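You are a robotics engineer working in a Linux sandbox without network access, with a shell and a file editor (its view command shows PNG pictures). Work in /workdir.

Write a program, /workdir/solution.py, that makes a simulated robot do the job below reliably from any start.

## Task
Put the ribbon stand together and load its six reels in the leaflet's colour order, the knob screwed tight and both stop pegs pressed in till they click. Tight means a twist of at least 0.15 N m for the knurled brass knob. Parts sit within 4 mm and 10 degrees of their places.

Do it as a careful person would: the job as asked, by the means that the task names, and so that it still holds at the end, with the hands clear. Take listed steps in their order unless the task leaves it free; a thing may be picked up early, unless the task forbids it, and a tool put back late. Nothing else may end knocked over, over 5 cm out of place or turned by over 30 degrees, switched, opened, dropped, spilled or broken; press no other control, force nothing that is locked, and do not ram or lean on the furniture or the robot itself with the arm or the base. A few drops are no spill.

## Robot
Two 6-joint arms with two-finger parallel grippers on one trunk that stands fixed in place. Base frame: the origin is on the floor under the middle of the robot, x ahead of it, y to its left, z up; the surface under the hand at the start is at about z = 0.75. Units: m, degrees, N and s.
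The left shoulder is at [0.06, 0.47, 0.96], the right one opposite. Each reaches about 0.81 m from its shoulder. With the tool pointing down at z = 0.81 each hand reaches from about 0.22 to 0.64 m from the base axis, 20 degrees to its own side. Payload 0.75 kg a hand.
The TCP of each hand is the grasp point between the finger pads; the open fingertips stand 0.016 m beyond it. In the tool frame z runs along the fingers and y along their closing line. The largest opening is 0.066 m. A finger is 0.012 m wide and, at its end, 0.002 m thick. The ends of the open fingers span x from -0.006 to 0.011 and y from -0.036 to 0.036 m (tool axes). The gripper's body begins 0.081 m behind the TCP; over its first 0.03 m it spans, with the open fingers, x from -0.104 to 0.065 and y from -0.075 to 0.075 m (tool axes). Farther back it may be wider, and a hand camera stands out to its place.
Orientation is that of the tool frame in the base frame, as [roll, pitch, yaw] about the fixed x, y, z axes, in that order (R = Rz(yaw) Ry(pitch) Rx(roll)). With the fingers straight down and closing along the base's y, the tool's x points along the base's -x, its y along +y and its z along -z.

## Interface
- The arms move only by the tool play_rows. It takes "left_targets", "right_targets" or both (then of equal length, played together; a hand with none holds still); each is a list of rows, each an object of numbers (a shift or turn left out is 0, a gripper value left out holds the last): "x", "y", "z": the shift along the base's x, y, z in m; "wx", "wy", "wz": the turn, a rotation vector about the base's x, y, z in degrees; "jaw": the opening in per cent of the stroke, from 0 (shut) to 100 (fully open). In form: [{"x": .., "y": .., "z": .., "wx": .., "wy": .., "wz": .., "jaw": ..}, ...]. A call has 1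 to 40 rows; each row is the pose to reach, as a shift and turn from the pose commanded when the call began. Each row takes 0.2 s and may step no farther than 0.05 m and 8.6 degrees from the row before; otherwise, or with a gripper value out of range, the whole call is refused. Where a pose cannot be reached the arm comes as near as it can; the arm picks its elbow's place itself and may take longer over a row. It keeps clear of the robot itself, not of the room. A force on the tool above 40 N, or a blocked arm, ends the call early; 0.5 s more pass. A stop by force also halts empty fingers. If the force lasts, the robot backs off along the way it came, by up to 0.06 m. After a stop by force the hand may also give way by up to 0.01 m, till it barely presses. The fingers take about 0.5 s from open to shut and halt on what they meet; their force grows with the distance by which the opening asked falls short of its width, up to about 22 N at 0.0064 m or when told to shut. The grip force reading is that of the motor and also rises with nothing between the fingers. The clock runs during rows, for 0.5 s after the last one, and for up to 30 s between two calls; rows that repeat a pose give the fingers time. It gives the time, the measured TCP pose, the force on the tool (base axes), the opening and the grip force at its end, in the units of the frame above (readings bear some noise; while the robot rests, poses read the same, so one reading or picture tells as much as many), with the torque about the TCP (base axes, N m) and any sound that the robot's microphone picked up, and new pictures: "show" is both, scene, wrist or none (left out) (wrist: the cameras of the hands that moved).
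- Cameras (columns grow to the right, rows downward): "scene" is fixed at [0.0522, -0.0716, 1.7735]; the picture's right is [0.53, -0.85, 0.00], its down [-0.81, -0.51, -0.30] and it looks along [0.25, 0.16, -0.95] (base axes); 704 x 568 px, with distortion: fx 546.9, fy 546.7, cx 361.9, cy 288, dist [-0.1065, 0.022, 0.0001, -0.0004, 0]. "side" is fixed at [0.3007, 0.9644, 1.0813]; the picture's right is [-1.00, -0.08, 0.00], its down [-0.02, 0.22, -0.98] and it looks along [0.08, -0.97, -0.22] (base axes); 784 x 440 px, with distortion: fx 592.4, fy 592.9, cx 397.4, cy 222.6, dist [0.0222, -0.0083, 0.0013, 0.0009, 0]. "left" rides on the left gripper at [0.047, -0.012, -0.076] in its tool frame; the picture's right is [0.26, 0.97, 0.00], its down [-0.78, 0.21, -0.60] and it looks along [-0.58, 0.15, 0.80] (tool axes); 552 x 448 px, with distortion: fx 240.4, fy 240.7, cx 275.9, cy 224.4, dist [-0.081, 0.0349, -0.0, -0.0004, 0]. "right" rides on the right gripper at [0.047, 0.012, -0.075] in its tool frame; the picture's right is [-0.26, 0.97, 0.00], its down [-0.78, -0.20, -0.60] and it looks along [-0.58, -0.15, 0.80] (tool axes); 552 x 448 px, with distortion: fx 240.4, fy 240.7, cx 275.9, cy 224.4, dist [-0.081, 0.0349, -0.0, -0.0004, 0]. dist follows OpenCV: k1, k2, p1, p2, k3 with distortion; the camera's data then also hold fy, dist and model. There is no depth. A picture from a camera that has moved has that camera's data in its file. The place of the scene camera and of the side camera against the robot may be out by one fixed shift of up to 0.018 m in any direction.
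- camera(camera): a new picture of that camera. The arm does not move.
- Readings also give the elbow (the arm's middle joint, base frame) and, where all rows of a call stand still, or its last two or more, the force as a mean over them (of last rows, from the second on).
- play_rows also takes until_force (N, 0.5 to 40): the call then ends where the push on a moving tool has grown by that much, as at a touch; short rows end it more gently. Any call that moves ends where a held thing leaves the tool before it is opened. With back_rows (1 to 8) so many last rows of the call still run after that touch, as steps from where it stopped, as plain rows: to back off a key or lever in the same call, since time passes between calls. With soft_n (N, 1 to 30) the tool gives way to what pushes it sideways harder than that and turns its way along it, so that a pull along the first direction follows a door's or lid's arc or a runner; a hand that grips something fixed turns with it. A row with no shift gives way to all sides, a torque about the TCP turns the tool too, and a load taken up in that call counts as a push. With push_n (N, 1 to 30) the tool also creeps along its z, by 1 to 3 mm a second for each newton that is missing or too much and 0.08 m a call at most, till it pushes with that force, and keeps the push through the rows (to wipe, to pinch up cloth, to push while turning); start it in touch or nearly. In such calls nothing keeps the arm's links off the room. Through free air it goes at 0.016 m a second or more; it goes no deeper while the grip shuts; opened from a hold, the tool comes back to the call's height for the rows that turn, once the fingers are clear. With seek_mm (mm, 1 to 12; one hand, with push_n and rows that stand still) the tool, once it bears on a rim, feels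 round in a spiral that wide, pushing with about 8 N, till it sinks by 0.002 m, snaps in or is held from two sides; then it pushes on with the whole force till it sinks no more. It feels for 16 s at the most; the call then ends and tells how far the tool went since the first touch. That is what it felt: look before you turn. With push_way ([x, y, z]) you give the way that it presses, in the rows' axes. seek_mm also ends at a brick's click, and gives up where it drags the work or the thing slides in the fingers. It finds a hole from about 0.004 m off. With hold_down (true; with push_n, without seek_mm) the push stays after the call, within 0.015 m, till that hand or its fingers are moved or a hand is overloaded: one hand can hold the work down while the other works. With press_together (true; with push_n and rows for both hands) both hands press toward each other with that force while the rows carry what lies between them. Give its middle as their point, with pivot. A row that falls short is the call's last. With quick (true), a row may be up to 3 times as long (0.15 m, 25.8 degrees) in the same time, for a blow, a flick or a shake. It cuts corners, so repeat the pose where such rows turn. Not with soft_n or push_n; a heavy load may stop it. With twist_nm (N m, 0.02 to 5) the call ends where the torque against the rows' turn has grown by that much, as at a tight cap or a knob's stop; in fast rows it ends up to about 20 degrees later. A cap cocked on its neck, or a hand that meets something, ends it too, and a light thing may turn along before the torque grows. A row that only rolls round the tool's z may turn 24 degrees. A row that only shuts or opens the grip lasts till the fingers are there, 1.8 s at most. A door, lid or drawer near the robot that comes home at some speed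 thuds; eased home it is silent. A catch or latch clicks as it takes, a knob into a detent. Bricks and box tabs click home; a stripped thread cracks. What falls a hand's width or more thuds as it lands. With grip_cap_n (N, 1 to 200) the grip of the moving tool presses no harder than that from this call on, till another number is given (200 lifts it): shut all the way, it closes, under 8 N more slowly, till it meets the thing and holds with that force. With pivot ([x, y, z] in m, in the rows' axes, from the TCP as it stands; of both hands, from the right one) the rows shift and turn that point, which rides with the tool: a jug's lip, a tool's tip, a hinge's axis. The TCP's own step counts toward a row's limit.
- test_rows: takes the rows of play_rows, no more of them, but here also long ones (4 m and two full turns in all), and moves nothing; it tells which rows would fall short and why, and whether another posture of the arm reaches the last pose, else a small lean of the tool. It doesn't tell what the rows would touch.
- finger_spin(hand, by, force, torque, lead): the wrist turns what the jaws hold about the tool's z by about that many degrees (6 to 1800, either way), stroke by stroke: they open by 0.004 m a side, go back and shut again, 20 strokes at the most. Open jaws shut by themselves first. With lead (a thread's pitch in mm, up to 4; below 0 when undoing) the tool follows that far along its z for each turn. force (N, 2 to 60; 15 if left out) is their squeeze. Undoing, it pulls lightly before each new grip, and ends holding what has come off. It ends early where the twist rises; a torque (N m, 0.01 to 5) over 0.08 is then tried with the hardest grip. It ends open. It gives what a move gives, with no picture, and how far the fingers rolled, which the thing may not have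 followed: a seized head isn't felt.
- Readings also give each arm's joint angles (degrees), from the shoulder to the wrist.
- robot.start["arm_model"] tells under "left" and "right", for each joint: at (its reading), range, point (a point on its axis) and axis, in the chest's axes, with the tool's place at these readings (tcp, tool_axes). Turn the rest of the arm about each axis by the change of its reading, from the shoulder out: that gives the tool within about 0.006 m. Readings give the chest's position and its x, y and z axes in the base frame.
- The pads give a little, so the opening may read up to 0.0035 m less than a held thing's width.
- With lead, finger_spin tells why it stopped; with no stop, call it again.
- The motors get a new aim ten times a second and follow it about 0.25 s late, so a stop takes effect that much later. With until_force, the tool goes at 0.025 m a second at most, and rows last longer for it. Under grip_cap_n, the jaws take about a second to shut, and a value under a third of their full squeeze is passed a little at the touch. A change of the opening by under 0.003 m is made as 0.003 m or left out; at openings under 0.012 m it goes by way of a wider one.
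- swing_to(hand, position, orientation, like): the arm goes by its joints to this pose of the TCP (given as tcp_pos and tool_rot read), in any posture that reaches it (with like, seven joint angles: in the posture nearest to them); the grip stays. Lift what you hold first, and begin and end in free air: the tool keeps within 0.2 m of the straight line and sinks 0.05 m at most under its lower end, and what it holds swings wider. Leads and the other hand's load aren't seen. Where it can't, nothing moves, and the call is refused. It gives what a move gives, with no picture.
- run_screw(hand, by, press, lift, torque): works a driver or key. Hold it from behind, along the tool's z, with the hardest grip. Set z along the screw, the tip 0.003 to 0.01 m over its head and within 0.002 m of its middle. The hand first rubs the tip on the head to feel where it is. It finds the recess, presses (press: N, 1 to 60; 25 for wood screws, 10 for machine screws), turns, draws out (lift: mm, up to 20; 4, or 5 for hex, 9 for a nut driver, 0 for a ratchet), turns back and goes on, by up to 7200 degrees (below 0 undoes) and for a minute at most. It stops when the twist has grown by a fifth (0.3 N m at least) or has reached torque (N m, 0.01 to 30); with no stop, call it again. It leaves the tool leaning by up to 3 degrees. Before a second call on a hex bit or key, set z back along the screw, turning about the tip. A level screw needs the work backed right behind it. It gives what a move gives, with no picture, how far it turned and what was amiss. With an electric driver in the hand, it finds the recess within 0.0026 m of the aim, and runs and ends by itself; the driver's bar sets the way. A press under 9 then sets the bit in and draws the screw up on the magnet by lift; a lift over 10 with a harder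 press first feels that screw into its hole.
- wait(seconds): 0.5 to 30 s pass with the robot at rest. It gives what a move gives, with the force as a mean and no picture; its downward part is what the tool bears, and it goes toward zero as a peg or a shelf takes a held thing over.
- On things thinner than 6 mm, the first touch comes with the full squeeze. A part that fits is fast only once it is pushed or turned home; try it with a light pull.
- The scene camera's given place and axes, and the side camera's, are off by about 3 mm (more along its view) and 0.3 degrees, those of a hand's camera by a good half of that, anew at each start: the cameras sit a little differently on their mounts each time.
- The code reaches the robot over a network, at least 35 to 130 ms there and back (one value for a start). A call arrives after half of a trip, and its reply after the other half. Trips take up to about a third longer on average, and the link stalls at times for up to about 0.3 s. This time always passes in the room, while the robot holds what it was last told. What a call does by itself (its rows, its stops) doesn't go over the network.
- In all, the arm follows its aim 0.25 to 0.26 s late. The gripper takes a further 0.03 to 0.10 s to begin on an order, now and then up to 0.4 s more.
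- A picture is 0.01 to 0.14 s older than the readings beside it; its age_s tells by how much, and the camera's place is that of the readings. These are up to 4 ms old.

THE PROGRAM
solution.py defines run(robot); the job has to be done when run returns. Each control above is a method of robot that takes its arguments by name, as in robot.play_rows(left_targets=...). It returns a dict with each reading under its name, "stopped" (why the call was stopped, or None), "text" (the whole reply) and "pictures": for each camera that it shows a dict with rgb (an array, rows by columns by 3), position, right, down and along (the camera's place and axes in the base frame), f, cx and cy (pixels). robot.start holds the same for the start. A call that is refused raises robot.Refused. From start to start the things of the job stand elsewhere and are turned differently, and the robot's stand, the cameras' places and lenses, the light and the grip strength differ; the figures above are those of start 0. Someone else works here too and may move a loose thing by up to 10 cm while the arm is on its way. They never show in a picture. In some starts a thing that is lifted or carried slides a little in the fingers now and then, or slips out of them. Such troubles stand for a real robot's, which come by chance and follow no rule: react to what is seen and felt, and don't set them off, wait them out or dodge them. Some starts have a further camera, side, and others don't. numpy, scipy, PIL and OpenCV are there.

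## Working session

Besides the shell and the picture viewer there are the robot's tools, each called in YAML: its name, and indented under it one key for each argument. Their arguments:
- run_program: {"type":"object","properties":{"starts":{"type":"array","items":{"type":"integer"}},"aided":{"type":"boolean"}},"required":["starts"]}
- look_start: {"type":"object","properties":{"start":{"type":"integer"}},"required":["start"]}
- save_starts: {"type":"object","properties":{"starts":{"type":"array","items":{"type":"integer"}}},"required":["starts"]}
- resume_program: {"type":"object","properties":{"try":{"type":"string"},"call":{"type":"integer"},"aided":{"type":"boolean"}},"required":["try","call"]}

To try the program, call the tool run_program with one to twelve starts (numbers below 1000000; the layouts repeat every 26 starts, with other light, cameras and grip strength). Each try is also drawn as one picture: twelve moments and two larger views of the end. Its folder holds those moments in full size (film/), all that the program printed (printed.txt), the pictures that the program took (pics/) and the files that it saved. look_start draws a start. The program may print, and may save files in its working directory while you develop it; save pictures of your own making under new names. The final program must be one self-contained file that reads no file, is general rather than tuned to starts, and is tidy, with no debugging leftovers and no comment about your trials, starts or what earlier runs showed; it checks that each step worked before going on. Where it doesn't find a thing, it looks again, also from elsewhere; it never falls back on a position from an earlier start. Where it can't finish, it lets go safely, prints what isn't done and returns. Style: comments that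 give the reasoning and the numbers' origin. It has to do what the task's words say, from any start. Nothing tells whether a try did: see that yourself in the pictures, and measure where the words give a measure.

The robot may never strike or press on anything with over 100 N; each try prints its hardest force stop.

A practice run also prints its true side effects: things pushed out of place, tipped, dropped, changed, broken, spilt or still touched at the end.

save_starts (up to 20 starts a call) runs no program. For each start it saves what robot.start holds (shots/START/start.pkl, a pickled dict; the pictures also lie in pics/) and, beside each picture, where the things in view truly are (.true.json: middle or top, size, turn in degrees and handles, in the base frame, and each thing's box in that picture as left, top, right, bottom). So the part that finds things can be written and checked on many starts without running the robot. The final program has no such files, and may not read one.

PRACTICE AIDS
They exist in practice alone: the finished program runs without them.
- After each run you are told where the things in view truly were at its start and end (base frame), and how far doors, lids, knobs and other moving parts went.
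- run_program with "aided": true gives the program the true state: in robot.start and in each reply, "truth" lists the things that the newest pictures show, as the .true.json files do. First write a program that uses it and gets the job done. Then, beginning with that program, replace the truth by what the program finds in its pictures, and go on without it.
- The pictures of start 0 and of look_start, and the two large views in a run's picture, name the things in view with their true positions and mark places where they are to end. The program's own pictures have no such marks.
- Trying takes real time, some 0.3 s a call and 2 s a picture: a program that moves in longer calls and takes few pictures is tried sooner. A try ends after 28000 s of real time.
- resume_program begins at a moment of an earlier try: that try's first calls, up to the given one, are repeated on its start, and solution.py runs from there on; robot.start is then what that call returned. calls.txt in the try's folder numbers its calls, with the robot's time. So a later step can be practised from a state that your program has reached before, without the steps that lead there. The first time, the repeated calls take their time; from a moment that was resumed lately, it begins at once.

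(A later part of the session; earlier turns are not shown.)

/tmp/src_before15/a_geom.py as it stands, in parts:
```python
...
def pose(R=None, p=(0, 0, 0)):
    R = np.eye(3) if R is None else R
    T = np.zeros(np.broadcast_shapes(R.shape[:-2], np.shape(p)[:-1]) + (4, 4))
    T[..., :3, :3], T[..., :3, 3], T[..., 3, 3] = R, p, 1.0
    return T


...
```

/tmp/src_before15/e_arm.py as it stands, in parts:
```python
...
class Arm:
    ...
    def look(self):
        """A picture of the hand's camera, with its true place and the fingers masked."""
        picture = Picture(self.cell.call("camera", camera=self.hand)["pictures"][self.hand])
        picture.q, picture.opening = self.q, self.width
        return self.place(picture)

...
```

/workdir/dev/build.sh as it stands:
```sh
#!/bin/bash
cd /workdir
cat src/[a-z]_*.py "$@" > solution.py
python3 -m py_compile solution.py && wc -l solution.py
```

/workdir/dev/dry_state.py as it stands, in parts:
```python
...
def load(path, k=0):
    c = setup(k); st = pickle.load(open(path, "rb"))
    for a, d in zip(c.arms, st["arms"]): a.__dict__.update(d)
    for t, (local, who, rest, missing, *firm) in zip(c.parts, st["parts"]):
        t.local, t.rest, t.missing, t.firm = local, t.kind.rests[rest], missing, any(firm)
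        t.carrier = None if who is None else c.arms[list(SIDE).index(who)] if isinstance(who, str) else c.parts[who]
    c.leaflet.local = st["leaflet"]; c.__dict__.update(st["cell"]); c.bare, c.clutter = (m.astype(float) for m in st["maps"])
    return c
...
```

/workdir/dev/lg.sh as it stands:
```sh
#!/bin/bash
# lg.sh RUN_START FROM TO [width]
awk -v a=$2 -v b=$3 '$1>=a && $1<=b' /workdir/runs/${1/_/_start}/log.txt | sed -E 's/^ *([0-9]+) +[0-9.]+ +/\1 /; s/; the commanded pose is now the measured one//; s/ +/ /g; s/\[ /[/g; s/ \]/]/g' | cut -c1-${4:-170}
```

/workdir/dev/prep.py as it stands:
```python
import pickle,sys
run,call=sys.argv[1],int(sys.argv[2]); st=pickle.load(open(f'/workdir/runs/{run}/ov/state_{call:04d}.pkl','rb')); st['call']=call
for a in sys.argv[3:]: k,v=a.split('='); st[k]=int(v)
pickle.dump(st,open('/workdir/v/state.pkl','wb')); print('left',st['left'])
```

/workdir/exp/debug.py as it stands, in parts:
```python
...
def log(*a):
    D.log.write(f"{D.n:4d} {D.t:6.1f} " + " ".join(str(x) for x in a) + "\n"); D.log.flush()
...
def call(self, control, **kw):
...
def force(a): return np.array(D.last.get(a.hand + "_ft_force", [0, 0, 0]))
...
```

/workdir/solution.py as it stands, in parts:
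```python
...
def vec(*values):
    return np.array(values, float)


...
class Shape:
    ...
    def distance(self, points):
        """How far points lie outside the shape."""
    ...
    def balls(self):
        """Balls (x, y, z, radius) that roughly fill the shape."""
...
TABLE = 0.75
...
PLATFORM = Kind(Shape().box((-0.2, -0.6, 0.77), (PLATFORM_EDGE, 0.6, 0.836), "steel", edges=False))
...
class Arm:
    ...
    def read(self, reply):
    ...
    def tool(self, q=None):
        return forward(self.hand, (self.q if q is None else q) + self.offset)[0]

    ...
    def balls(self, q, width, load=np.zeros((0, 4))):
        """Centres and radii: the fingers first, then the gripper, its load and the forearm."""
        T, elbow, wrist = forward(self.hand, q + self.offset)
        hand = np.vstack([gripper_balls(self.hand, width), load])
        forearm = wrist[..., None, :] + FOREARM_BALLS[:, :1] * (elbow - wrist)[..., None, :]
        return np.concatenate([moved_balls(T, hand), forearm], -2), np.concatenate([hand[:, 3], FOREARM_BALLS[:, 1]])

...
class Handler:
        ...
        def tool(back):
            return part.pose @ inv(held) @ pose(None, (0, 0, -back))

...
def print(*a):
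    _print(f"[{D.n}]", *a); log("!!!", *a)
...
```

```bash
cd /workdir
grep -n "stopped\|!!!" runs/058_start283/log.txt | cut -c1-220; awk '/STEP second/{f=1} /!!! second/{print; exit} f' runs/058_start283/log.txt | grep -v "    fit\|settle" | cut -c1-190 | head -90
```

```text
214: 262  458.9   >> play_rows ['stopped in row 12 (left hand): the torque grew by the amount asked; the commanded pose is now the measured one']
569: 698 1045.0   >> play_rows ['stopped in row 1 (right hand): the force on the tool passed its limit at 40 N (the readings are from after the stop); the commanded pose is now the measured one']
634: 870 1221.7 !!! second stop peg: the stop peg does not go on
684: 935 1317.3 !!! slide red reel 5.7 [-80.  -54.3 -27.5  26.9  51.8  75.3]
694: 949 1342.7 !!! slide pink reel 2.6 [-79.9 -54.1 -27.3  27.2  51.9  82. ]
704: 963 1367.9 !!! Done: the stand is together, loaded and pegged.
 679 1019.2 === STEP second stop peg cpu 69
 681 1025.0   travel left 2 miss [-2.2 -0.4  1.2] q [-20.  -15.4 100.1  -0.1  85.3  -0.1]
 682 1025.0 survey []
 682 1025.0 PICK stop peg right tilt 34 cost 3.0 at [ 205.4 -204.5  756.5] final False
 683 1032.0   travel right 1 miss [-0.8  0.2  0.3] q [ 42.4  28.7 104.7  21.2  74.6  32.4]
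 698 1045.0   >> play_rows ['stopped in row 1 (right hand): the force on the tool passed its limit at 40 N (the readings are from after the stop); the commanded pose is now the measured one'
 699 1045.8   jaw (0.0, 4) 0.0268
 701 1048.0   held stop peg 0.0268 [-1.2 -1.3  1.4] [0. 0. 0.]
 701 1048.0 PUT stop peg [ 265.  -175.   756.5] 0
 703 1053.8   travel right 2 miss [-0.  -0.6 -1.1] q [61.2 38.8 87.3 -8.3 87.1 -8.1]
 708 1059.3   jaw (0.0408,) 0.0407
 711 1068.1   travel right 2 miss [-0.6  1.7 -1.1] q [-19.7 -15.2 100.3  -0.   84.9   0.1]
 712 1068.1 survey []
 712 1068.1 PICK stop peg right tilt 20 cost 0.2 at [ 265.5 -174.   756.5] final True
 714 1076.5   travel right 2 miss [ 0.1  0.1 -0.3] q [  43.    22.9  106.6   18.4   62.5 -129.6]
 723 1085.3   jaw (0.0, 4) 0.0114
 725 1087.6   held stop peg 0.0114 [-0.8 -0.4 -4.3] [-0.   0.3 -0. ]
 728 1098.9   travel right 3 miss [ 0.9 -0.8 -2. ] q [ 36.   29.  105.7 104.8  45.5  50.6]
 729 1098.9   sight stop peg [125.1   0.7 165. ] z[-0.5  0.1 57.3] x[57.3 -0.3  0.5] TRUE [-103.7    1.2  131. ] y-174 t1 [124.5   2.  157. ] y-19 t1
 733 1102.2   sight stop peg [109.4   0.1 155.5] z[-0.3 -0.4 57.3] x[57.3 -0.5  0.3] TRUE [-103.7    1.2  131. ] y-174 t1 [103.6  -0.2 147. ] y-19 t1
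 747 1114.5   felt True [107.8   0.2   3.2] F [-8.2 -5.7  6.3] 
 757 1123.2   felt True [103.1   0.6  -0.1] F [-7.2 -5.   5.1] 
 758 1124.0   pressed 6 [103.1   0.7  -0.2] F [ 0.4 -0.3  6.6] tq 0.04 w 11.4 1
 770 1134.5   felt True [104.1   0.8   0.1] F [-6.8 -4.9  6.1] 
 771 1135.3   pressed 6 [104.1   1.    0. ] F [-0.2  0.2  8.1] tq 0.01 w 11.4 1
 785 1147.5   felt True [101.6   0.3   0.1] F [-7.2 -5.7  4.9] 
 786 1148.3   pressed 6 [101.5   0.4   0.1] F [ 0.6 -0.2  7.9] tq 0.04 w 11.4 1
 796 1157.1   felt True [103.2   2.6  -0.4] F [-6.8 -4.9  4.1] 
 797 1157.9   pressed 6 [103.1   2.7  -0.5] F [-1.2 -1.5  9.2] tq 0.14 w 11.4 1
 807 1166.7   felt True [103.2  -1.9  -0.3] F [-8.2 -6.6  5.2] 
 808 1167.5   pressed 6 [103.2  -1.9  -0.4] F [-0.8 -0.9  8.9] tq 0.02 w 11.4 1
 814 1172.8   felt True [106.    0.5  -0.2] F [-5.5 -3.8  5.8] 
 815 1173.7   pressed 6 [105.9   0.6  -0.3] F [-0.8 -1.5  9.4] tq 0.14 w 11.4 1
 825 1182.4   felt True [100.4   0.7  -0.1] F [-6.3 -4.7  5.7] 
 826 1183.2   pressed 6 [100.4   0.8  -0.1] F [-1.2  0.   7.7] tq -0.02 w 11.4 1
 840 1195.5   felt True [104.9   2.   -0.2] F [-7.9 -5.4  5.4] 
 841 1196.3   pressed 6 [104.9   2.   -0.3] F [0.6 1.7 7.7] tq -0.07 w 11.4 1
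 849 1203.3   felt True [102.2  -1.8  -0.4] F [-8.7 -6.3  6.5] 
 850 1204.1   pressed 6 [102.   -1.6  -0.5] F [0.6 1.4 8.3] tq -0.09 w 11.4 1
 858 1211.3   felt True [104.8  -1.2  -0.4] F [-6.5 -4.7  5.3] 
 859 1212.1   pressed 6 [104.9  -1.1  -0.5] F [0.1 1.7 7.9] tq -0.07 w 11.4 1
 869 1220.9   felt True [101.8   1.7  -0.1] F [-7.2 -5.5  5.4] 
 870 1221.7   pressed 6 [101.6   1.8  -0.1] F [-0.5 -0.3  8.8] tq -0.02 w 11.4 1
 870 1221.7 !!! second stop peg: the stop peg does not go on
```

```bash
cd /workdir; dev/lg.sh 058_283 683 701 200; dev/lg.sh 058_283 722 748 200; dev/lg.sh 058_283 870 925 170 | grep -v settle | head -50
```

```text
683 travel right 1 miss [-0.8 0.2 0.3] q [42.4 28.7 104.7 21.2 74.6 32.4]
684 fit watch stop peg pic 684 share 0.91 n 31 off [-1.5 -0.3 -1.2] [0.2 0. 0.5]
689 settle True 5 [-0.1 0.4 -0.3] 0.4 q [44.7 31.2 109.3 23. 67.3 31.]
690 fit watch stop peg pic 690 share 0.85 n 37 off [0.1 -0.4 -0.9] [0.4 0. -0.1]
697 settle False 7 [1.9 1.2 2.1] 0.3 q [46.1 33.5 111.8 24.9 62.6 29.4]
698 >> play_rows ['stopped in row 1 (right hand): the force on the tool passed its limit at 40 N (the readings are from after the stop)']
699 jaw (0.0, 4) 0.0268
701 fit measure_hold stop peg pic 701 share 0.86 n 45 off [2. -1.2 0.6] [0. 0. 0.]
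701 held stop peg 0.0268 [-1.2 -1.3 1.4] [0. 0. 0.]
701 PUT stop peg [265. -175. 756.5] 0
722 settle True 3 [-0. -0. 0.3] 0.2 q [46.7 30.4 110.5 21.4 51.4 -132.4]
723 jaw (0.0, 4) 0.0114
725 fit measure_hold stop peg pic 725 share 0.85 n 44 off [0.8 0.2 4.5] [-0. -0. 0.]
725 held stop peg 0.0114 [-0.8 -0.4 -4.3] [-0. 0.3 -0.]
728 travel right 3 miss [0.9 -0.8 -2.] q [36. 29. 105.7 104.8 45.5 50.6]
729 fit measure_hold stop peg pic 729 share 0.79 n 28 off [0.3 -1.9 2.9] [-0. 0. -0.]
729 fit watch stand pic 729 share 0.83 n 164 off [-0.6 -0.7 -1.8] [-0.1 0. -0.6]
729 fit watch stand pic 729 share 0.83 n 164 off [0. -0.1 -0.] [-0. -0. -0.]
729 sight stop peg [125.1 0.7 165.] z[-0.5 0.1 57.3] x[57.3 -0.3 0.5] TRUE [-103.7 1.2 131.] y-174 t1 [124.5 2. 157.] y-19 t1
732 settle True 3 [-0.1 -0.2 -0.1] 0.5 q [38.3 32. 102.8 107.5 43.8 49.1]
733 fit measure_hold stop peg pic 733 share 0.67 n 24 off [-0.4 -6. 0.8] [-0. 0. -0.]
733 fit watch stand pic 733 share 0.90 n 185 off [-1.3 0.4 -0.1] [0.2 -0. 0.]
733 fit watch stand pic 733 share 0.89 n 184 off [-0. 0.3 0.] [0.1 0. 0.]
733 sight stop peg [109.4 0.1 155.5] z[-0.3 -0.4 57.3] x[57.3 -0.5 0.3] TRUE [-103.7 1.2 131.] y-174 t1 [103.6 -0.2 147.] y-19 t1
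743 settle False 10 [-0. 0.4 -0.2] 0.3 q [38.6 32.2 102.8 108.1 43.7 48.9]
747 felt True [107.8 0.2 3.2] F [-8.2 -5.7 6.3] 
870 pressed 6 [101.6 1.8 -0.1] F [-0.5 -0.3 8.8] tq -0.02 w 11.4 1
870 !!! second stop peg: the stop peg does not go on
872 === STEP second stop peg cpu 74
874 travel right 2 miss [-0.1 1.2 -0.7] q [-19.8 -15. 100.1 0. 85.1 0.4]
875 fit measure_reels stand pic 875 share 0.81 n 183 off [1.5 2.2 -0.5] [0.1 -0.8 0.5]
875 survey []
875 PUT stop peg [490. -150. 756.5] 0
877 travel right 2 miss [0.4 -0.7 0.8] q [31.9 37.3 84.1 18.8 45.1 -52.2]
878 fit measure_hold stop peg pic 878 share 0.87 n 45 off [0.4 0.4 -5.9] [-0. 0. 0.]
882 jaw (0.0254,) 0.0255
884 travel right 1 miss [-1. -0.3 -0.7] q [-20.2 -15.1 100.2 0.1 85. -0.4]
885 fit measure_reels stand pic 885 share 0.82 n 185 off [1.5 2.2 -0.4] [0.1 -0.8 0.5]
885 survey []
885 PICK stop peg right tilt 20 cost 0.0 at [490.4 -149.6 756.5] final True
886 travel right 1 miss [0.1 -0.1 -0.] q [29.8 33. 88.6 19.5 45.6 -54.5]
887 fit watch stop peg pic 887 share 0.98 n 33 off [0.7 1.6 -1.9] [-0.2 0. 0.]
893 fit watch stop peg pic 893 share 0.97 n 42 off [-0.3 -1.1 1.4] [-0.1 0. -0.2]
897 jaw (0.0, 4) 0.0116
899 fit measure_hold stop peg pic 899 share 0.90 n 46 off [0.4 -0. 1.2] [-0. 0. 0.]
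899 held stop peg 0.0116 [0.1 -0.4 -0.9] [0. -0.2 -0.]
902 travel right 3 miss [-1. 0.2 -1.9] q [35.9 28.4 107.8 107.2 46.1 48.]
903 fit measure_hold stop peg pic 903 share 0.97 n 33 off [-0. -0.9 1.2] [0. 0. -0.]
903 fit watch stand pic 903 share 0.84 n 182 off [0.1 1.5 -0.4] [0.2 -0. 0.1]
903 fit watch stand pic 903 share 0.85 n 182 off [0.2 0.7 -0.1] [0.2 -0.1 0.1]
903 sight stop peg [126.2 -2.6 162.8] z[-0.3 0. 57.3] x[57.3 -1. 0.3] TRUE [-103.7 1.2 131.] y-174 t0 [125.9 -1.9 156.] y-30 t0
907 fit measure_hold stop peg pic 907 share 0.83 n 28 off [0.1 -0.6 0.4] [0. -0. 0.]
907 fit watch stand pic 907 share 0.82 n 183 off [-0.3 -0.6 1.3] [0.1 0. -0.2]
907 fit watch stand pic 907 share 0.82 n 182 off [-0.1 0.2 -0.] [0.1 0. -0.]
907 sight stop peg [103.5 -1. 154.3] z[-0.4 -0.1 57.3] x[57.3 -0.5 0.4] TRUE [-103.7 1.2 131.] y-174 t0 [103.7 -1.2 149.] y-29 t1
916 felt True [107.7 -0.6 0.1] F [-8.6 -5.8 6.1] 
922 felt True [103.7 0.3 -1.7] F [-8. -6. 5.7] 
923 pressed 6 [104. 0.2 -3.2] F [2.4 2.7 5.2] tq 0.11 w 11.6 1
924 pressed 8 [104.3 -0.1 -4.8] F [2.6 3.9 7.9] tq -0.01 w 11.6 1
925 pressed 8 [104.3 0.1 -5.3] F [3.9 5. 8.7] tq 0.11 w 11.6 1
```

```bash
cd /workdir; cat src/h_hand.py; sed -n 1,400p src/f_cell.py
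```

```text
# ---------------------------------------------------------------------------
# Handling: taking parts up, laying them down, and moving the stand.
# ---------------------------------------------------------------------------
class Handler:
    def __init__(self, cell):
        self.cell, self.planner = cell, Planner(cell)

    def grip(self, part, grasp):
        """Come in along the fingers, looking twice on the way, and grip the part."""
        cell, arm, held = self.cell, grasp.arm, grasp.hold.part
        middle = apply(inv(held), GRIP) * (part.kind is BAR, 0, 1)      # the part's middle between the pads

        def tool(back):
            return part.pose @ inv(held) @ pose(None, (0, 0, -back))

        def cost(site):
            return self.planner.grasp_costs(arm, part, site[None], grasp.hold, cell.obstacles(part))[0]

        part.put(grasp.site)
        self.planner.failures[part, arm, id(grasp.hold)] += 1
        cell.move(arm, tool(STANDOFF), grasp.hold.opening or part.kind.opening)
        arm.way_out = arm.pose
        for back, reach in ((0.03, 0.02), (0.0, 0.004)):
            cell.watch(arm.look(), part, reach, middle)
            # Following a part that lies a few degrees otherwise swings the wide gripper by centimetres.
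            if np.greater(gap(part.pose, grasp.site), (0.004, 3.0)).any() and cost(part.pose) > cost(grasp.site) + 1.5:
                raise Moved(f"the {part.name} does not lie as planned")
            arm.settle(tool(back), way=arm.pose[:3, 2], within=0.001, tries=3)
            if gap(arm.pose, tool(back))[0] > 0.005:
                raise Trouble(f"the {arm.hand} hand does not get to the {part.name}")
        arm.set_jaw(0.0, 4)
        # The pads centre the part and square it; about their closing line it stays as it lay.
        lay = inv(arm.pose) @ part.pose
        shift = (apply(lay, middle) - apply(held, middle)) * (1, 0, 1)
        turn = rot_y(rotvec(lay[:3, :3] @ held[:3, :3].T)[1])
        part.put(arm.pose @ turned(shifted(held, shift), turn, middle), arm)
        part.askew = False
        cell.check_grip(arm)
        self.planner.failures[part, arm, id(grasp.hold)] -= 1

    def pick(self, part, grasp):
        arm = grasp.arm
        self.grip(part, grasp)
        # A part that has rolled under the platform is drawn out first.
        under = PLATFORM_EDGE + 0.003 - (moved_balls(part.pose, part.shape.balls)[:, 0] - part.shape.balls[:, 3]).min()
        if under > 0:
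            arm.glide(shifted(arm.pose, (under, 0, 0)), 0.004)
        arm.way_out = shifted(arm.pose, LIFT * UP)
        arm.withdraw()
        self.cell.measure_hold(arm, arm.look())

    def roll_over(self, part, grasp):
        """Turn a part that lies wrongly past its edge, and let it tip onto its next face."""
        arm, rests = grasp.arm, part.kind.rests
        self.grip(part, grasp)
        for T in part.pose @ np.array(part.rest.roll) @ inv(part.local):
            arm.glide(T, 0.004)
        arm.relax()
        level = grasp.site[2, 3] - part.rest.pose[2, 3]
        part.rest = rests[rests.index(part.rest) - 1]
        part.put(part.levelled(shifted(part.pose, (level + part.rest.pose[2, 3] - part.pose[2, 3]) * UP)))
        self.let_go(arm, arm.width + 0.011, arm.pose @ pose(None, (0, 0, -STANDOFF)))

    def slide_stand(self, grasp, run):
        """At long reach the arm can't lift the stand, so it slides. Aiming 12 mm high takes off most of its weight."""
        arm, stand = grasp.arm, self.cell.stand
        self.grip(stand, grasp)
        tools = run @ inv(stand.rest.at(*stand.pose[:2, 3], stand.yaw())) @ arm.pose
        try:
            legs = [arm.line(shifted(A, 0.012 * UP), shifted(B, 0.012 * UP), 0.008) for A, B in zip(tools, tools[1:])]
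            if not all(legs):
                self.planner.failures[stand, arm, id(grasp.hold)] += 5
                raise Trouble(f"the {arm.hand} arm can't slide the stand that way")
            arm.follow(sum(legs, []))
            arm.glide(tools[-1])
        finally:
            arm.relax()
            stand.put(stand.rest.at(*stand.pose[:2, 3], stand.yaw()))
            self.let_go(arm, STAND.opening, arm.pose @ pose(None, (0, 0, -STANDOFF)))

    def put_down(self, arm, site):
        """Lower the held part at a site till the table bears it, and let go."""
        cell, part = self.cell, self.cell.held(arm)

        def tool(up):
            T = site @ inv(part.local)
            tips = np.vstack([apply(T, on_finger(FINGER_BLADE, sign, arm.width)) for sign in (-1, 1)])
            return shifted(T, (up + max(0.0, TABLE + 0.002 - tips[:, 2].min())) * UP)

        cell.move(arm, tool(LIFT))
        cell.measure_hold(arm, arm.look())
        arm.way_out = arm.pose
        arm.glide(tool(0.01), rest=0)
        # The table's height is known to some 1.5 mm, and the soft arm takes up that much.
        arm.glide(tool(-0.0015), 0.003)
        arm.relax()
        part.put(part.levelled(shifted(part.pose, (site[2, 3] - part.pose[2, 3]) * UP)))
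        self.let_go(arm, arm.width + 0.014, arm.pose @ pose(None, (0, 0, -STANDOFF)))

    def let_go(self, arm, opening, way_out):
        arm.way_out = way_out
        arm.set_jaw(opening)
        arm.withdraw()

    def set_down(self, arm, onward=None):
        """Find a site for the held part, as it lies in the fingers now, and put it there."""
        part = self.cell.held(arm)
        for held, next_ in product((part.local, part.rest.holds[0].part), (onward, None)):
            _, _, site = self.planner.lay_down(part, [Grasp(0.0, arm, None, Hold(held))], next_)
            if site is not None:
                part.put(arm.pose @ held, arm)
                return self.put_down(arm, site)
        raise Trouble(f"there is no room for the {part.name}")

    def lay_aside(self, part, avoid, run=()):
        """Move a part off the stand's run, to where it can still be taken when something stands as `avoid` says."""
        _, grasp, site = self.planner.lay_down(part, self.planner.grasps(part), None, avoid, run)
        if grasp is None:
            self.planner.failures[part] += 1
            raise Trouble(f"the {part.name} can't be moved out of the way")
        self.pick(part, grasp)
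        self.put_down(grasp.arm, site)
        self.cell.survey()

    def fetch(self, part, way):
        """Get the part into a hand so that it can go its way; gives the arm and the turn that suits the way best.

        No hand reaches all of the table and both ends of the bar, so the part may be handed over by way of the table.
        """
        cell, planner = self.cell, self.planner
        for _ in range(9):
            if part.carrier is None:
                cell.require(part)
                _, grasp, site = planner.fetch(part, way)
                if grasp is None:
                    self.free(part)
                    continue
                try:
                    (self.roll_over if part.rest.roll and site is None else self.pick)(part, grasp)
                except Moved:
                    if part.missing:
                        raise
                    # The hand has seen how it lies now.
                    grasp.arm.withdraw()
                    continue
                if site is not None:
                    self.put_down(grasp.arm, site)
                if part.carrier is None:
                    cell.survey()
                    continue
            arm = part.carrier
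            cost, end = planner.best_turn(arm, way, part.local)
            suits = any(hold.final and hold.near(part.local) for hold in part.rest.holds)
            if np.isfinite(cost) and suits and not part.askew and not part.rest.roll:
                return arm, end[:3, :3]
            self.set_down(arm, planner.onward(part.rest, way))
            cell.survey()
        raise Trouble(f"no hand gets a good hold of the {part.name}")

    def free(self, part):
        """Clear away the nearest neighbour of a part that no hand can get at, or have the stand make room."""
        room = Thing("room", Kind(Shape().rod(2, (0, 0, 0), 0.02, 0.07, "card")), place=pose(None, part.pose[:3, 3]))
        near = [(other.shape.distance(apply(inv(other.pose), part.pose[:3, 3])), other)
                for other in self.cell.loose() if other is not part and self.planner.grasps(other)]
        distance, other = min(near, key=lambda entry: entry[0], default=(np.inf, None))
        if self.planner.gaps(self.cell.stand.pose, part) < min(distance, 0.05) and part not in self.planner.hemmed_in:
            self.planner.hemmed_in.append(part)
            raise Trouble(f"the stand hems in the {part.name}")
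        if distance > 0.1:
            raise Trouble(f"no hand can get at the {part.name}")
        self.lay_aside(other, [room])

    def place_stand(self, ways, bearable):
        """Slide the stand to where the ways are easy, if they cost more than `bearable` where it is."""
        cell, planner, stand = self.cell, self.planner, self.cell.stand
        for _ in range(12):
            cell.require(stand)
            cost = planner.work_costs(stand.pose[None], ways)[0]
            if cost <= bearable:
                return
            grasp, run, in_way = planner.stand_run(ways)
            if grasp is None:
                break
            if in_way:
                self.lay_aside(in_way[0], [Thing("room", LOADED, place=run[-1])], run[1:])
            else:
                self.slide_stand(grasp, run)
                planner.hemmed_in.clear()
                cell.survey()
        if not np.isfinite(cost):
            raise Trouble("the stand can't be brought within reach of both hands")

    def clear_round_stand(self):
        """Move the parts that would be hard to get at once the stand is loaded."""
        room = [Thing("room", LOADED, place=self.cell.stand.pose)]
        for part in self.cell.loose():
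            now, later = (min([grasp.cost for grasp in self.planner.grasps(part, avoid)], default=np.inf)
                          for avoid in ((), room))
            if later > now + RELAY_COST:
                self.lay_aside(part, room)


# ---------------------------------------------------------------------------
# The work cell: the link to the robot, and what is known of the things in it.
# ---------------------------------------------------------------------------
# Hand poses (for the left; x, y, z, turn, tilt, way of tilt) that show the table from all
# sides and turn every joint a good deal, so that their offsets can be told apart.
VIEWS = ((0.30, 0.30, 0.96, -25, 0, 0), (0.27, 0.08, 0.95, 0, 25, -30), (0.47, 0.18, 0.97, -165, 0, 0),
         (0.45, 0.28, 0.96, -100, 30, -90), (0.42, 0.20, 0.96, 90, 55, -90))

# One sighting of a point: its first guess on the table, its height, and where a camera has it in its own axes.
Landmark = namedtuple("Landmark", "key place height arm picture seen")


class Moved(Trouble):
    """A part was seen, but not where it was expected."""


class Cell:
    def __init__(self, robot):
        self.robot = robot
        self.arms = [Arm(self, hand, robot.start) for hand in SIDE]
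        self.stand, self.bar = Thing("stand", STAND, "walnut"), Thing("cross bar", BAR, "beech")
        self.knob, self.block = Thing("knob", KNOB, "brass"), Thing("spare block", BLOCK, "beech")
        self.reels = {colour: Thing(f"{colour} reel", REEL, colour) for colour in RIBBONS}
        self.pegs = [Thing("stop peg", PEG, "walnut") for _ in range(2)]
        # Large and telling things come first; each that is found is ruled out for the next.
        self.parts = [self.stand, *self.reels.values(), self.bar, self.block, self.knob, *self.pegs]
        self.leaflet, self.platform = Thing("leaflet", LEAFLET), Thing("platform", PLATFORM, place=np.eye(4))
        self.order = None
        self.clicks = 0
        self.scene_error = np.eye(4)
        # The cells of the table, and how far each lies from anything but bare table and from unknown things.
        self.top = np.ones(CELLS.shape[:2], bool)
        self.bare = np.zeros(CELLS.shape[:2])
        self.clutter = np.ones(CELLS.shape[:2])

    def call(self, control, **arguments):
        try:
            reply = getattr(self.robot, control)(**arguments)
        except self.robot.Refused as refusal:
            raise Refusal(f"{control} was refused: {refusal}") from None
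        self.clicks += any(line.startswith("heard") and "snap" in line for line in reply["text"].splitlines())
        if "left_tcp_pos" in reply:
            for arm in self.arms:
                arm.read(reply)
        return reply

    def known(self, *but):
        """The things whose place is known, but for those named."""
        return [thing for thing in (self.platform, self.leaflet, *self.parts)
                if thing.known and not any(thing is other for other in but)]

    def held(self, arm):
        return next((part for part in self.parts if part.carrier is arm), None)

    def obstacles(self, *but, also=()):
        """All known things but those named and those that a hand carries."""
        return Obstacles([thing for thing in (*self.known(*but), *also) if not any(map(thing.rides, self.arms))],
                         self.clutter)

    def loose(self):
        """The parts that lie on the table and are still to go on the stand."""
        return [part for part in self.known(self.stand) if part.kind.opening and part.carrier is None]

    def travel(self, arm, q, jaw=None):
        load = [np.column_stack([moved_balls(inv(arm.pose) @ part.pose, part.shape.balls), part.shape.balls[:, 3]])
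                for part in self.parts if part.rides(arm)]
        arm.travel(q, self.obstacles(), np.vstack(load + [np.zeros((0, 4))]), jaw)

    def park(self, arm):
        if np.abs(arm.q - PARKED).max() > 5.0:
            self.travel(arm, PARKED)

    def move(self, arm, T, jaw=None):
        """Send a hand to a pose in free air. Only one arm works at a time, so they never meet."""
        for other in self.arms:
            if other is not arm:
                self.park(other)
        q = arm.posture(T)
        if q is None:
            raise Trouble(f"the {arm.hand} arm can't reach its goal")
        self.travel(arm, q, jaw)

    # -- Looking from afar --------------------------------------------------
    def scene_picture(self):
        for arm in self.arms:
            self.park(arm)
        picture = Picture(self.call("camera", camera="scene")["pictures"]["scene"])
        picture.place = picture.place @ self.scene_error
        picture.table = table_colour([picture])
        return picture

    def tour(self, arm, lift=0.0):
        """Pictures from the five views, each raised till the hand has 4 cm of room."""
        side = SIDE[arm.hand]
        for x, y, z, turn, tilt, way in VIEWS:
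            T = pose(rot(np.cross(heading(side * way), UP) * tilt) @ tool_turn(side * turn), (x, side * y, z + lift))
            for _ in range(6):
                if self.obstacles(self.platform).clearance(*arm.balls(arm.margins(T)[0], STROKE)).min() < 0.04:
                    T = shifted(T, 0.01 * UP)
            if arm.posture(T) is not None:
                self.move(arm, T, None if self.held(arm) else STROKE)
                yield arm.look()

    def find(self, picture, part):
        """Look for a part all over the table, in the way that it lay before and then in all others."""
        def look(region, level):
            rests = [part.rest], [rest for rest in part.kind.rests if rest is not part.rest]
            found = (search(picture, part, self.known(part), some, region, level=level) for some in rests)
            return next(filter(None, found), None)

        fits = [look(self.top, 0.0)]
        if part.fallen and self.stand.known:
            fit = look(STAND.shape.distance(apply(inv(self.stand.pose), CELLS + 0.01 * UP)) < 0.001, PLATE_TOP)
            # The plate's own edges can pass for half of a part.
            fits.append(fit if fit and fit.share > 0.7 else None)
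        fit = max(filter(None, fits), key=lambda fit: fit.merit, default=None)
        if fit:
            before, same = part.local, fit.rest is part.rest
            part.rest, part.missing = fit.rest, False
            part.put(part.levelled(fit.pose))
            # Reels may hide the stand's label, and a part on its side looks alike both ways; the smaller turn holds.
            alike = self.bar.rides(part) or same and part.rest.roll
            if alike and abs(wrap(part.yaw() - bearing(before[:3, :3] @ part.rest.pose[0, :3]))) > 90:
                part.put(turned(part.pose, rot_z(180)))
        return bool(fit)

    def survey(self, picture=None):
        """Bring the places of all parts up to date, and map the free table; gives the reels seen on the bar."""
        picture = picture or self.scene_picture()
        self.top = table_top(picture)
        if self.order is None:
            self.order, self.leaflet.local = read_leaflet(picture) or (None, None)
        loose = [part for part in self.parts if part.carrier is None]
        for part in loose:
            if part.known:
                fit = fit_thing(picture, part, [part.pose], ON_TABLE, 0.0, self.known(part))
                part.missing = (fit.share < 0.6 or gap(fit.pose, part.pose)[0] > 0.008
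                                or colour_match(picture, part, fit.pose) < 0.15)
        for part in loose:
            if not part.known:
                self.find(picture, part)
        self.map_table(picture)
        return self.measure_reels(picture)

    def measure_reels(self, picture):
        """The reels' own edges stay out of the stand's fit, or an error in their places would keep itself up."""
        stand, reels, seen = self.stand, [reel for reel in self.reels.values() if reel.firm], []
        if reels and stand.known:
            fit = fit_thing(picture, stand, [stand.pose], ON_TABLE, 0.0, self.known(stand), but=reels)
            for reel in reels:
                x = ribbon_place(picture, fit.pose @ self.bar.local, reel)
                if x is not None:
                    reel.local[0, 3] = x
                    seen.append(reel)
        return seen

    def map_table(self, picture):
        lit, bare = bare_cells(picture)
        parts = [part for part in self.known(self.platform, self.leaflet) if not any(map(part.rides, self.arms))]
        # The parts stand on bare table; 8 mm round them belong to their blurred edges.
        bare = (bare & self.top) | ndimage.binary_dilation(covered(picture, parts), iterations=4)
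        self.bare = GRID * ndimage.distance_transform_edt(ndimage.binary_closing(bare, iterations=2))
        clutter = ndimage.binary_opening(lit & ~bare, iterations=3)
        self.clutter = GRID * ndimage.distance_transform_edt(~clutter)

    def require(self, *parts):
        """Make sure that the parts and the leaflet are found; the hands look where the scene camera can't."""
        def wanting():
            return [thing for thing in (self.leaflet, *parts) if not thing.known]

        for arm in self.arms:
            for picture in self.tour(arm) if wanting() and arm.table is not None else ():
                if self.order is None:
                    self.order, self.leaflet.local = read_leaflet(picture) or (None, None)
                for part in parts:
                    if not part.known:
                        self.find(picture, part)
                if not wanting():
                    break
        if wanting():
            raise Trouble(f"the {wanting()[0].name} is not to be seen")

    # -- The joints' offsets ------------------------------------------------
    def calibrate(self):
        """Find each joint's offset, each hand camera's seat and the scene camera's error.

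        All three cameras look at the same parts; the errors are those that make them agree.
        """
        scene = self.scene_picture()
        self.survey(scene)
        views = []
        for arm in self.arms:
            pictures = list(self.tour(arm))
            if not arm.find_mount(pictures):
                raise Trouble(f"the {arm.hand} camera does not make out its fingers")
            arm.table = table_colour(pictures)
            views += [(arm, picture) for picture in pictures]
        given = scene.place @ inv(self.scene_error)
        for rough in (True, False):
            marks = self.landmarks(scene, None, False)
            for arm, picture in views:
                marks += self.landmarks(arm.place(picture), arm, rough)
            misses = self.adjust(marks, given)
            scene.place = given @ self.scene_error
            for part in self.parts:
                part.missing = True
            self.survey(scene)
        for arm in self.arms:
            agreeing = {id(mark.picture) for mark, miss in zip(marks, misses) if mark.arm is arm and miss < 2.5}
            if len(agreeing) < 3:
                raise Trouble(f"the {arm.hand} camera does not agree with the others")

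    def landmarks(self, picture, arm, rough):
        """Where the picture shows the reels' middles and two points each of the bar and the stand."""
        marks = []
        for part in (self.stand, self.bar, *self.reels.values()):
            if not part.known:
                continue
            if rough:
                near = np.linalg.norm((CELLS - part.pose[:3, 3])[..., :2], axis=-1) < 0.09
                fit = search(picture, part, self.known(part), [part.rest], near, rough=True)
            else:
                fit = fit_thing(picture, part, [part.pose], ON_TABLE * (2, 2, 1, 1, 1, 3), 0.01, self.known(part))
            if fit and fit.share > 0.7 and fit.amount > (25 if part.kind is REEL else 60):
                way = np.sign(fit.pose[:3, 0] @ part.pose[:3, 0])
                for x in (0.0,) if part.kind is REEL else (-0.07, 0.07):
                    marks.append(Landmark((part.name, x), apply(part.pose, (x, 0, 0))[:2], part.rest.pose[2, 3],
                                          arm, picture, apply(fit.X, (way * x, 0, 0))))
        return marks

    def adjust(self, marks, given):
        """Solve for the errors and the landmarks' places together; gives each sighting's miss in its own scatter."""
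        keys = list(dict.fromkeys(mark.key for mark in marks))
        places = np.array([next(mark.place for mark in marks if mark.key == key) for key in keys])
        # Joints read up to 6 degrees out; the scene camera sits 0.3 degrees and up to 2 cm off.
        scatter = np.concatenate([np.full(12, 3.0), np.radians(np.full(3, 0.3)), np.full(3, 0.012)])

        def misses(values):
            rows = []
            for mark in marks:
                if mark.arm is None:
                    camera = twist(given, values[12:18])
                else:
                    offset = values[:12].reshape(2, 6)[self.arms.index(mark.arm)]
                    camera = forward(mark.arm.hand, mark.picture.q + offset)[0] @ mark.arm.mount
                point = np.append(values[18:].reshape(-1, 2)[keys.index(mark.key)], TABLE + mark.height)
                miss = frame(mark.seen, (1, 0, 0)).T @ ((point - camera[:3, 3]) @ camera[:3, :3] - mark.seen)
                # Across its ray a sighting is good to 2 mm; along it, it rests on the apparent size.
                rows.append(miss / (0.002, 0.002, 0.002 + 6 * norm(mark.seen) ** 2 / mark.picture.f))
            return np.array(rows)

        def residuals(values, weights):
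            return np.concatenate([(misses(values) * weights[:, None]).ravel(), values[:18] / scatter])

        values = np.concatenate([arm.offset for arm in self.arms] + [np.zeros(6), places.ravel()])
        weights = np.ones(len(marks))
        # Wrong sightings lose their weight step by step.
        for leeway in (8.0, 4.0, 2.5, 2.5):
            values = least_squares(residuals, values, args=(weights,), x_scale="jac", max_nfev=8).x
            sizes = np.linalg.norm(misses(values), axis=1)
            weights = 1 / (1 + (sizes / leeway) ** 2)
        for arm, offset in zip(self.arms, values[:12].reshape(2, 6)):
            arm.offset = offset
        self.scene_error = twist(np.eye(4), values[12:18])
        return sizes

    # -- Looking closely ----------------------------------------------------
    def watch(self, picture, part, reach, pivot=(0, 0, 0)):
        """Take a loose part's place from a close picture, seeking it as far as `reach`; a plan bears half of that."""
        before = part.pose
        # From afar a peg is a few pixels, and shadows mislead about which way it points.
        turns = part.rest.turns if part.kind is PEG and reach > 0.01 else (0,)
        guesses, others = [turned(before, rot_z(turn)) for turn in turns], self.known(part)
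        if part.kind is STAND:
            # Free to tilt from the start, the tall stand could settle with its top one edge aside.
            level = fit_thing(picture, part, guesses, ON_TABLE * (0.1, 0.1, 1, 1, 1, 1), reach, others)
            fit = fit_thing(picture, part, [level.pose], ON_TABLE, 0.0, others)
        else:
            fit = fit_thing(picture, part, guesses, ON_TABLE, reach, others)
        if reach > 0.01 and len(part.kind.rests) > 1:
            self.check_rest(picture, part, fit)
        # In the hand's own shadow colours mislead; clear edges at the very place are proof enough.
        sure = part.kind is STAND or fit.share > 0.65 and gap(fit.pose, before)[0] < 0.006
        if fit.share > part.kind.share and (sure or colour_match(picture, part, fit.pose) > 0.1):
            part.put(part.levelled(fit.pose, pivot))
            distance = norm(apply(part.pose, pivot) - apply(before, pivot))
            if distance < reach / 2 + 0.004 and gap(part.pose, before)[1] < 25.0:
                return
        else:
            part.missing = True
        raise Moved(f"the {part.name} is not where it was")

    def check_rest(self, picture, part, fit):
        """A part may have fallen on another face than the fit has it; its outline tells, and its hole."""
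        def merit(rest, fit):
            return fit.share * (shows_hole(picture, fit.pose[:3, 3] + rest.pose[2, 3] * UP) in (rest.holed, None))

        present, site = part.rest, part.pose @ inv(part.rest.pose)
        best = max(merit(present, fit) + 0.15, part.kind.share)
        for rest in part.kind.rests if best < 0.95 else ():
            guesses = site @ pose(rot_z(vec(*rest.turns))) @ rest.pose
            other = fit_thing(picture, part, guesses, ON_TABLE, 0.02, self.known(part))
            if rest is not present and merit(rest, other) > best:
                best, part.rest = merit(rest, other), rest
                part.put(part.levelled(other.pose))
        if part.rest is not present:
            raise Moved(f"the {part.name} lies on another face")

    def check_grip(self, arm, part=None):
        part = part or self.held(arm)
        if not part.kind.widths[0] < arm.width < part.kind.widths[1]:
            if part.carrier is arm:
                part.lose()
            raise Trouble(f"the {part.name} is not in the fingers")

    def measure_hold(self, arm, picture):
        """Find how the part lies in the fingers, since it may slide; tells whether the picture shows it."""
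        self.check_grip(arm)
        part = self.held(arm)
        others, axes = self.known(part), arm.pose[:3, :3]
        if part.kind is PEG:
            # The margin round the fingers would hide most of a peg. Its pin is a mirror and its head
            # looks alike at any tilt, so the tilt stays as it was when the peg lay on the table.
            fit = fit_thing(picture.showing(picture.rgb), part, [part.pose], IN_HAND * (0.05, 0.02, 0.05, 1, 0.5, 1),
                            0.004, others, axes)
            fit.pose[:3, :3] = part.pose[:3, :3]
        else:
            fit = fit_thing(picture, part, [part.pose], IN_HAND, 0.0, others, axes)
            if fit.share <= part.kind.share:
                guesses = [turned(part.pose, rot(axes[:, 1] * turn)) for turn in (0, -15, 15)]
                fit = fit_thing(picture, part, guesses, 3 * IN_HAND, 0.006, others, axes)
        if fit.share > part.kind.share:
            part.put(fit.pose, arm)
        return fit.share > part.kind.share
```

```bash
cd /workdir; cat > dev/t_plat.py <<'E'
import sys,pickle,numpy as np
src=open('/workdir/solution.py').read().split("# ======================= development")[0]
exec(src)
np.set_printoptions(precision=1,suppress=True,linewidth=200)
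st=pickle.load(open('/workdir/runs/058_start283/ov/state_0679.pkl','rb'))
a=Arm.__new__(Arm); a.hand='right'; a.__dict__.update(st['arms'][1]); print("offset",a.offset)
q=vec(46.1,33.5,111.8,24.9,62.6,29.4)
for name,qq in (("true",q),("as read",q-a.offset)):
    c,r=a.balls(qq,0.04); d=PLATFORM.shape.distance(c)-r
    T=a.tool(qq); print(name,"tool",T[:3,3]*1000,"z",T[:3,2]*57,"x",T[:3,0]*57,"y",T[:3,1]*57)
    for i in np.argsort(d)[:4]: print("  ball",i,c[i]*1000,r[i]*1000,f"{d[i]*1000:.1f}")
    print("  table",np.sort(c[:,2]-r-TABLE)[:4]*1000)
E
timeout 100 python3 dev/t_plat.py; sed -n 692,700p runs/058_start283/calls.txt; grep -n "stopped\|force" runs/056_start309/calls.txt | head; ls runs/058_start283/film; cd dev; python3 show.py 1.5 3 - 058_283:684,690,701
```

```text
offset [-0.3 -0.4  0.3  0.5  0.4 -3.3]
true tool [ 217.6 -198.3  766.1] z [-31.6  -1.2 -47.4] x [-47.4  -2.   31.6] y [-2.3 57.   0.1]
  ball 9 [ 211.7 -175.5  765.9] 7.0 24.0
  ball 8 [ 206.8 -176.7  758.4] 4.0 24.2
  ball 1 [ 213.5 -221.5  765.8] 7.0 25.8
  ball 0 [ 208.5 -220.7  758.3] 4.0 25.9
  table [4.3 4.4 8.8 8.9]
as read tool [ 218.3 -197.7  763.3] z [-31.2  -1.7 -47.7] x [-47.7   0.9  31.2] y [-0.2 57.  -1.9]
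  ball 1 [ 213.4 -220.7  763.8] 7.0 26.0
  ball 9 [ 213.2 -174.7  762.2] 7.0 26.2
  ball 0 [ 208.4 -220.   756.2] 4.0 26.7
  ball 8 [ 208.3 -176.   754.7] 4.0 27.3
  table [0.7 2.2 5.2 6.8]
692 1040.0 s swing_to
693 1040.8 s swing_to
694 1041.6 s swing_to
695 1042.5 s swing_to
696 1043.4 s swing_to
697 1044.2 s swing_to
698 1045.0 s play_rows
699 1045.8 s swing_to
700 1048.0 s play_rows
00_0s.png
01_54s.png
02_165s.png
03_248s.png
04_375s.png
05_528s.png
06_707s.png
07_832s.png
08_955s.png
09_1125s.png
10_1343s.png
11_1369s.png
```

View /workdir/v/a.png

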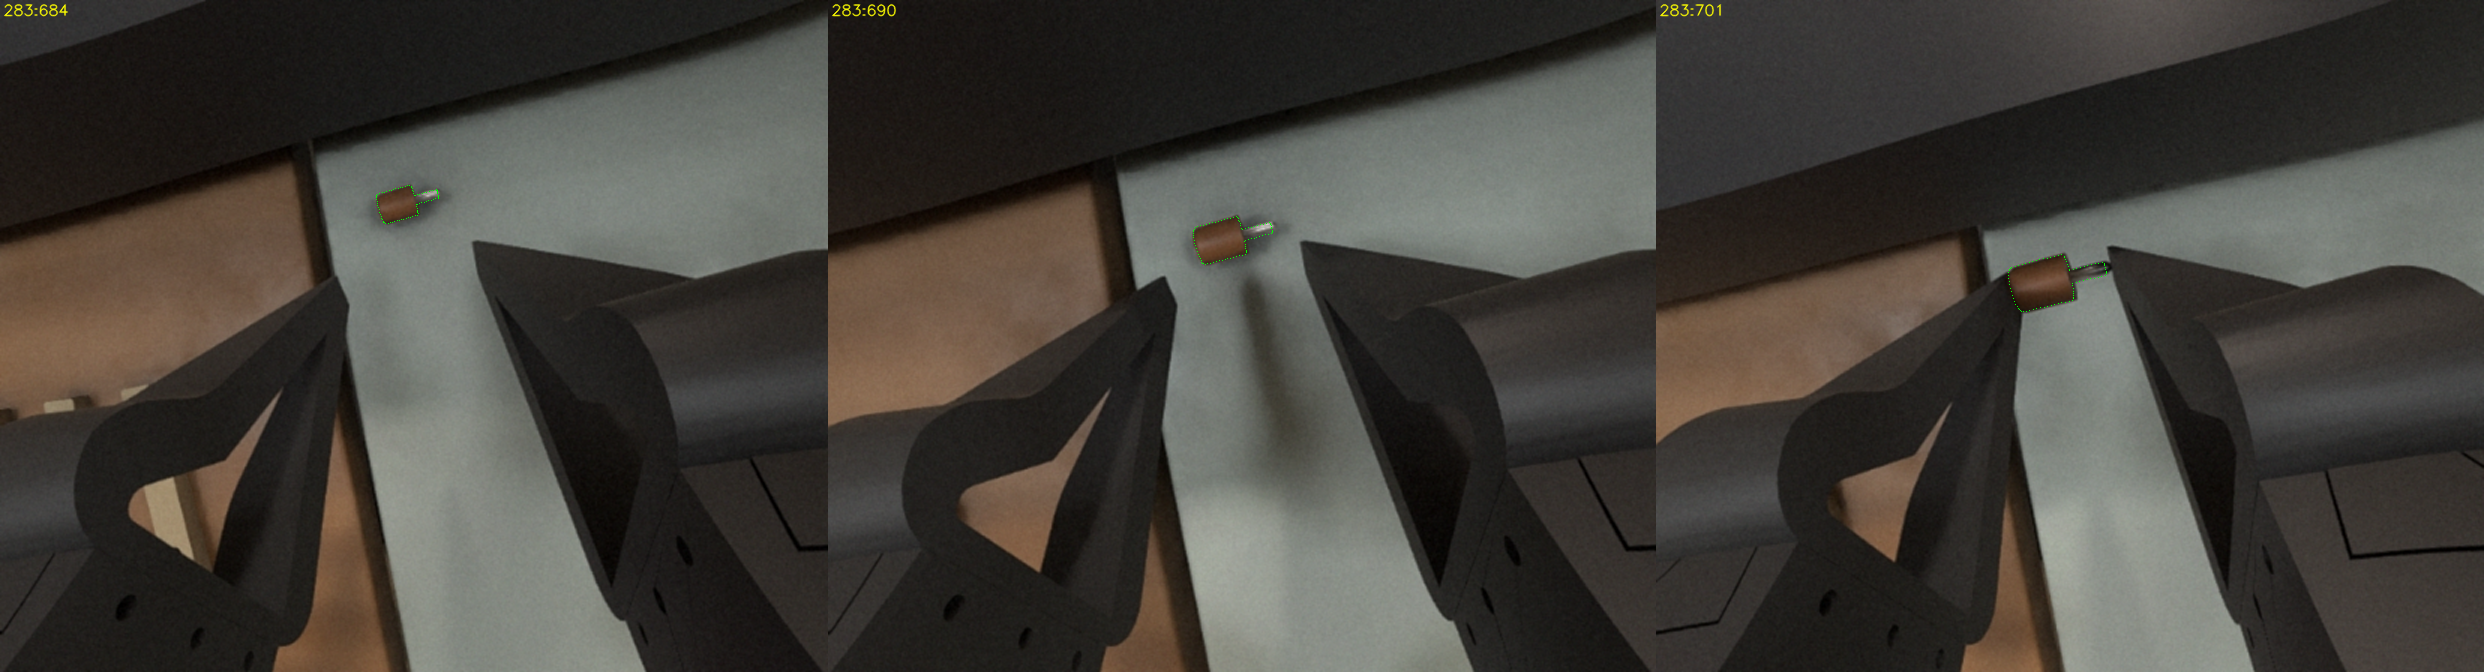

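```bash
cd /workdir; cat > exp/k8.py <<'E'

_sw = Arm.swing
def swing(self, c):
    r = _sw(self, c); log("     swing", self.pose[:3, 3] * 1000, "cmd", self.tool(c)[:3, 3] * 1000, "F", force(self), "tq", self.torque * 100, "lag", (self.aim - self.q)); return r
Arm.swing = swing
_sj = Arm.set_jaw
def set_jaw(self, w, *a, **k):
    if w == 0:
        self.look(); self.cell.call("camera", camera="scene")
        with suppress(Exception): self.cell.call("camera", camera="side")
    r = _sj(self, w, *a, **k); log("     jaw", r["stopped"], self.pose[:3, 3] * 1000, force(self))
    if w == 0: self.look(); raise SystemExit
    return r
Arm.set_jaw = set_jaw
_run2 = run
def run(robot):
    with suppress(SystemExit): _run2(robot)
E
dev/build.sh exp/debug.py exp/k8.py; python3 dev/prep.py 058_start283 679 count=1
```

```text
2900 solution.py
left 2
```

resume_program:
  try: "058_start283"
  call: 679
  aided: true

```text
start 283: the program ran to its end; ended at 1047 s after 25 calls; force stops 0; side effects: reel peg1 is still touched; picture: runs/062_start283/film.png
truly, at the start (base frame, m): ribbon stand base middle [0.425, 0.09, 0.82], turned -91.0 degrees; cross bar middle [0.216, 0.118, 0.758], turned -101.0 degrees; purple ribbon reel middle [0.301, 0.185, 0.762], turned -126.0 degrees; blue ribbon reel middle [0.336, 0.401, 0.762], turned 145.0 degrees; green ribbon reel middle [0.488, -0.069, 0.762], turned -148.0 degrees; yellow ribbon reel middle [0.313, 0.294, 0.762], turned 117.0 degrees; pink ribbon reel middle [0.265, -0.122, 0.762], turned 19.0 degrees; red ribbon reel middle [0.447, -0.177, 0.762], turned -9.0 degrees; knurled brass knob middle [0.406, -0.067, 0.758], turned 24.0 degrees; stop peg middle [0.284, -0.056, 0.756], turned 158.0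 degrees; stop peg middle [0.207, -0.198, 0.756], turned -86.0 degrees; peg block middle [0.3, 0.025, 0.758], turned -90.0 degrees; spacer strip middle [0.32, -0.35, 0.754], turned -88.0 degrees; purple album page middle [0.495, -0.34, 0.77], turned -89.0 degrees; spacer strip middle [0.32, -0.403, 0.754], turned -91.0 degrees; ribbon stand leaflet middle [0.65, 0.112, 0.883], turned -89.0 degrees
truly, at the end (base frame, m): ribbon stand base middle [0.428, 0.088, 0.82], turned -96.0 degrees; cross bar middle [0.428, 0.087, 0.873], turned 83.0 degrees; purple ribbon reel middle [0.438, 0.167, 0.871], turned -7.0 degrees; blue ribbon reel middle [0.434, 0.142, 0.871], turned 173.0 degrees; green ribbon reel middle [0.431, 0.115, 0.871], turned 47.0 degrees; yellow ribbon reel middle [0.425, 0.059, 0.872], turned 173.0 degrees; pink ribbon reel middle [0.422, 0.034, 0.872], turned 173.0 degrees; red ribbon reel middle [0.419, 0.008, 0.872], turned 125.0 degrees; knurled brass knob middle [0.428, 0.088, 0.889], turned -116.0 degrees; stop peg middle [0.44, 0.191, 0.881], turned 90.0 degrees; stop peg middle [0.207, -0.201, 0.759], turned 95.0 degrees; spacer strip middle [0.32, -0.35, 0.754], turned -88.0 degrees; spacer strip middle [0.32, -0.403, 0.754], turned -91.0 degrees; peg block middle [0.3, 0.025, 0.758], turned -90.0 degrees; spacer strip middle [0.32, -0.456, 0.754], turned -89.0 degrees; purple album page middle [0.495, -0.34, 0.77], turned -89.0 degrees
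calls 703 t 1047 cpu 5
```

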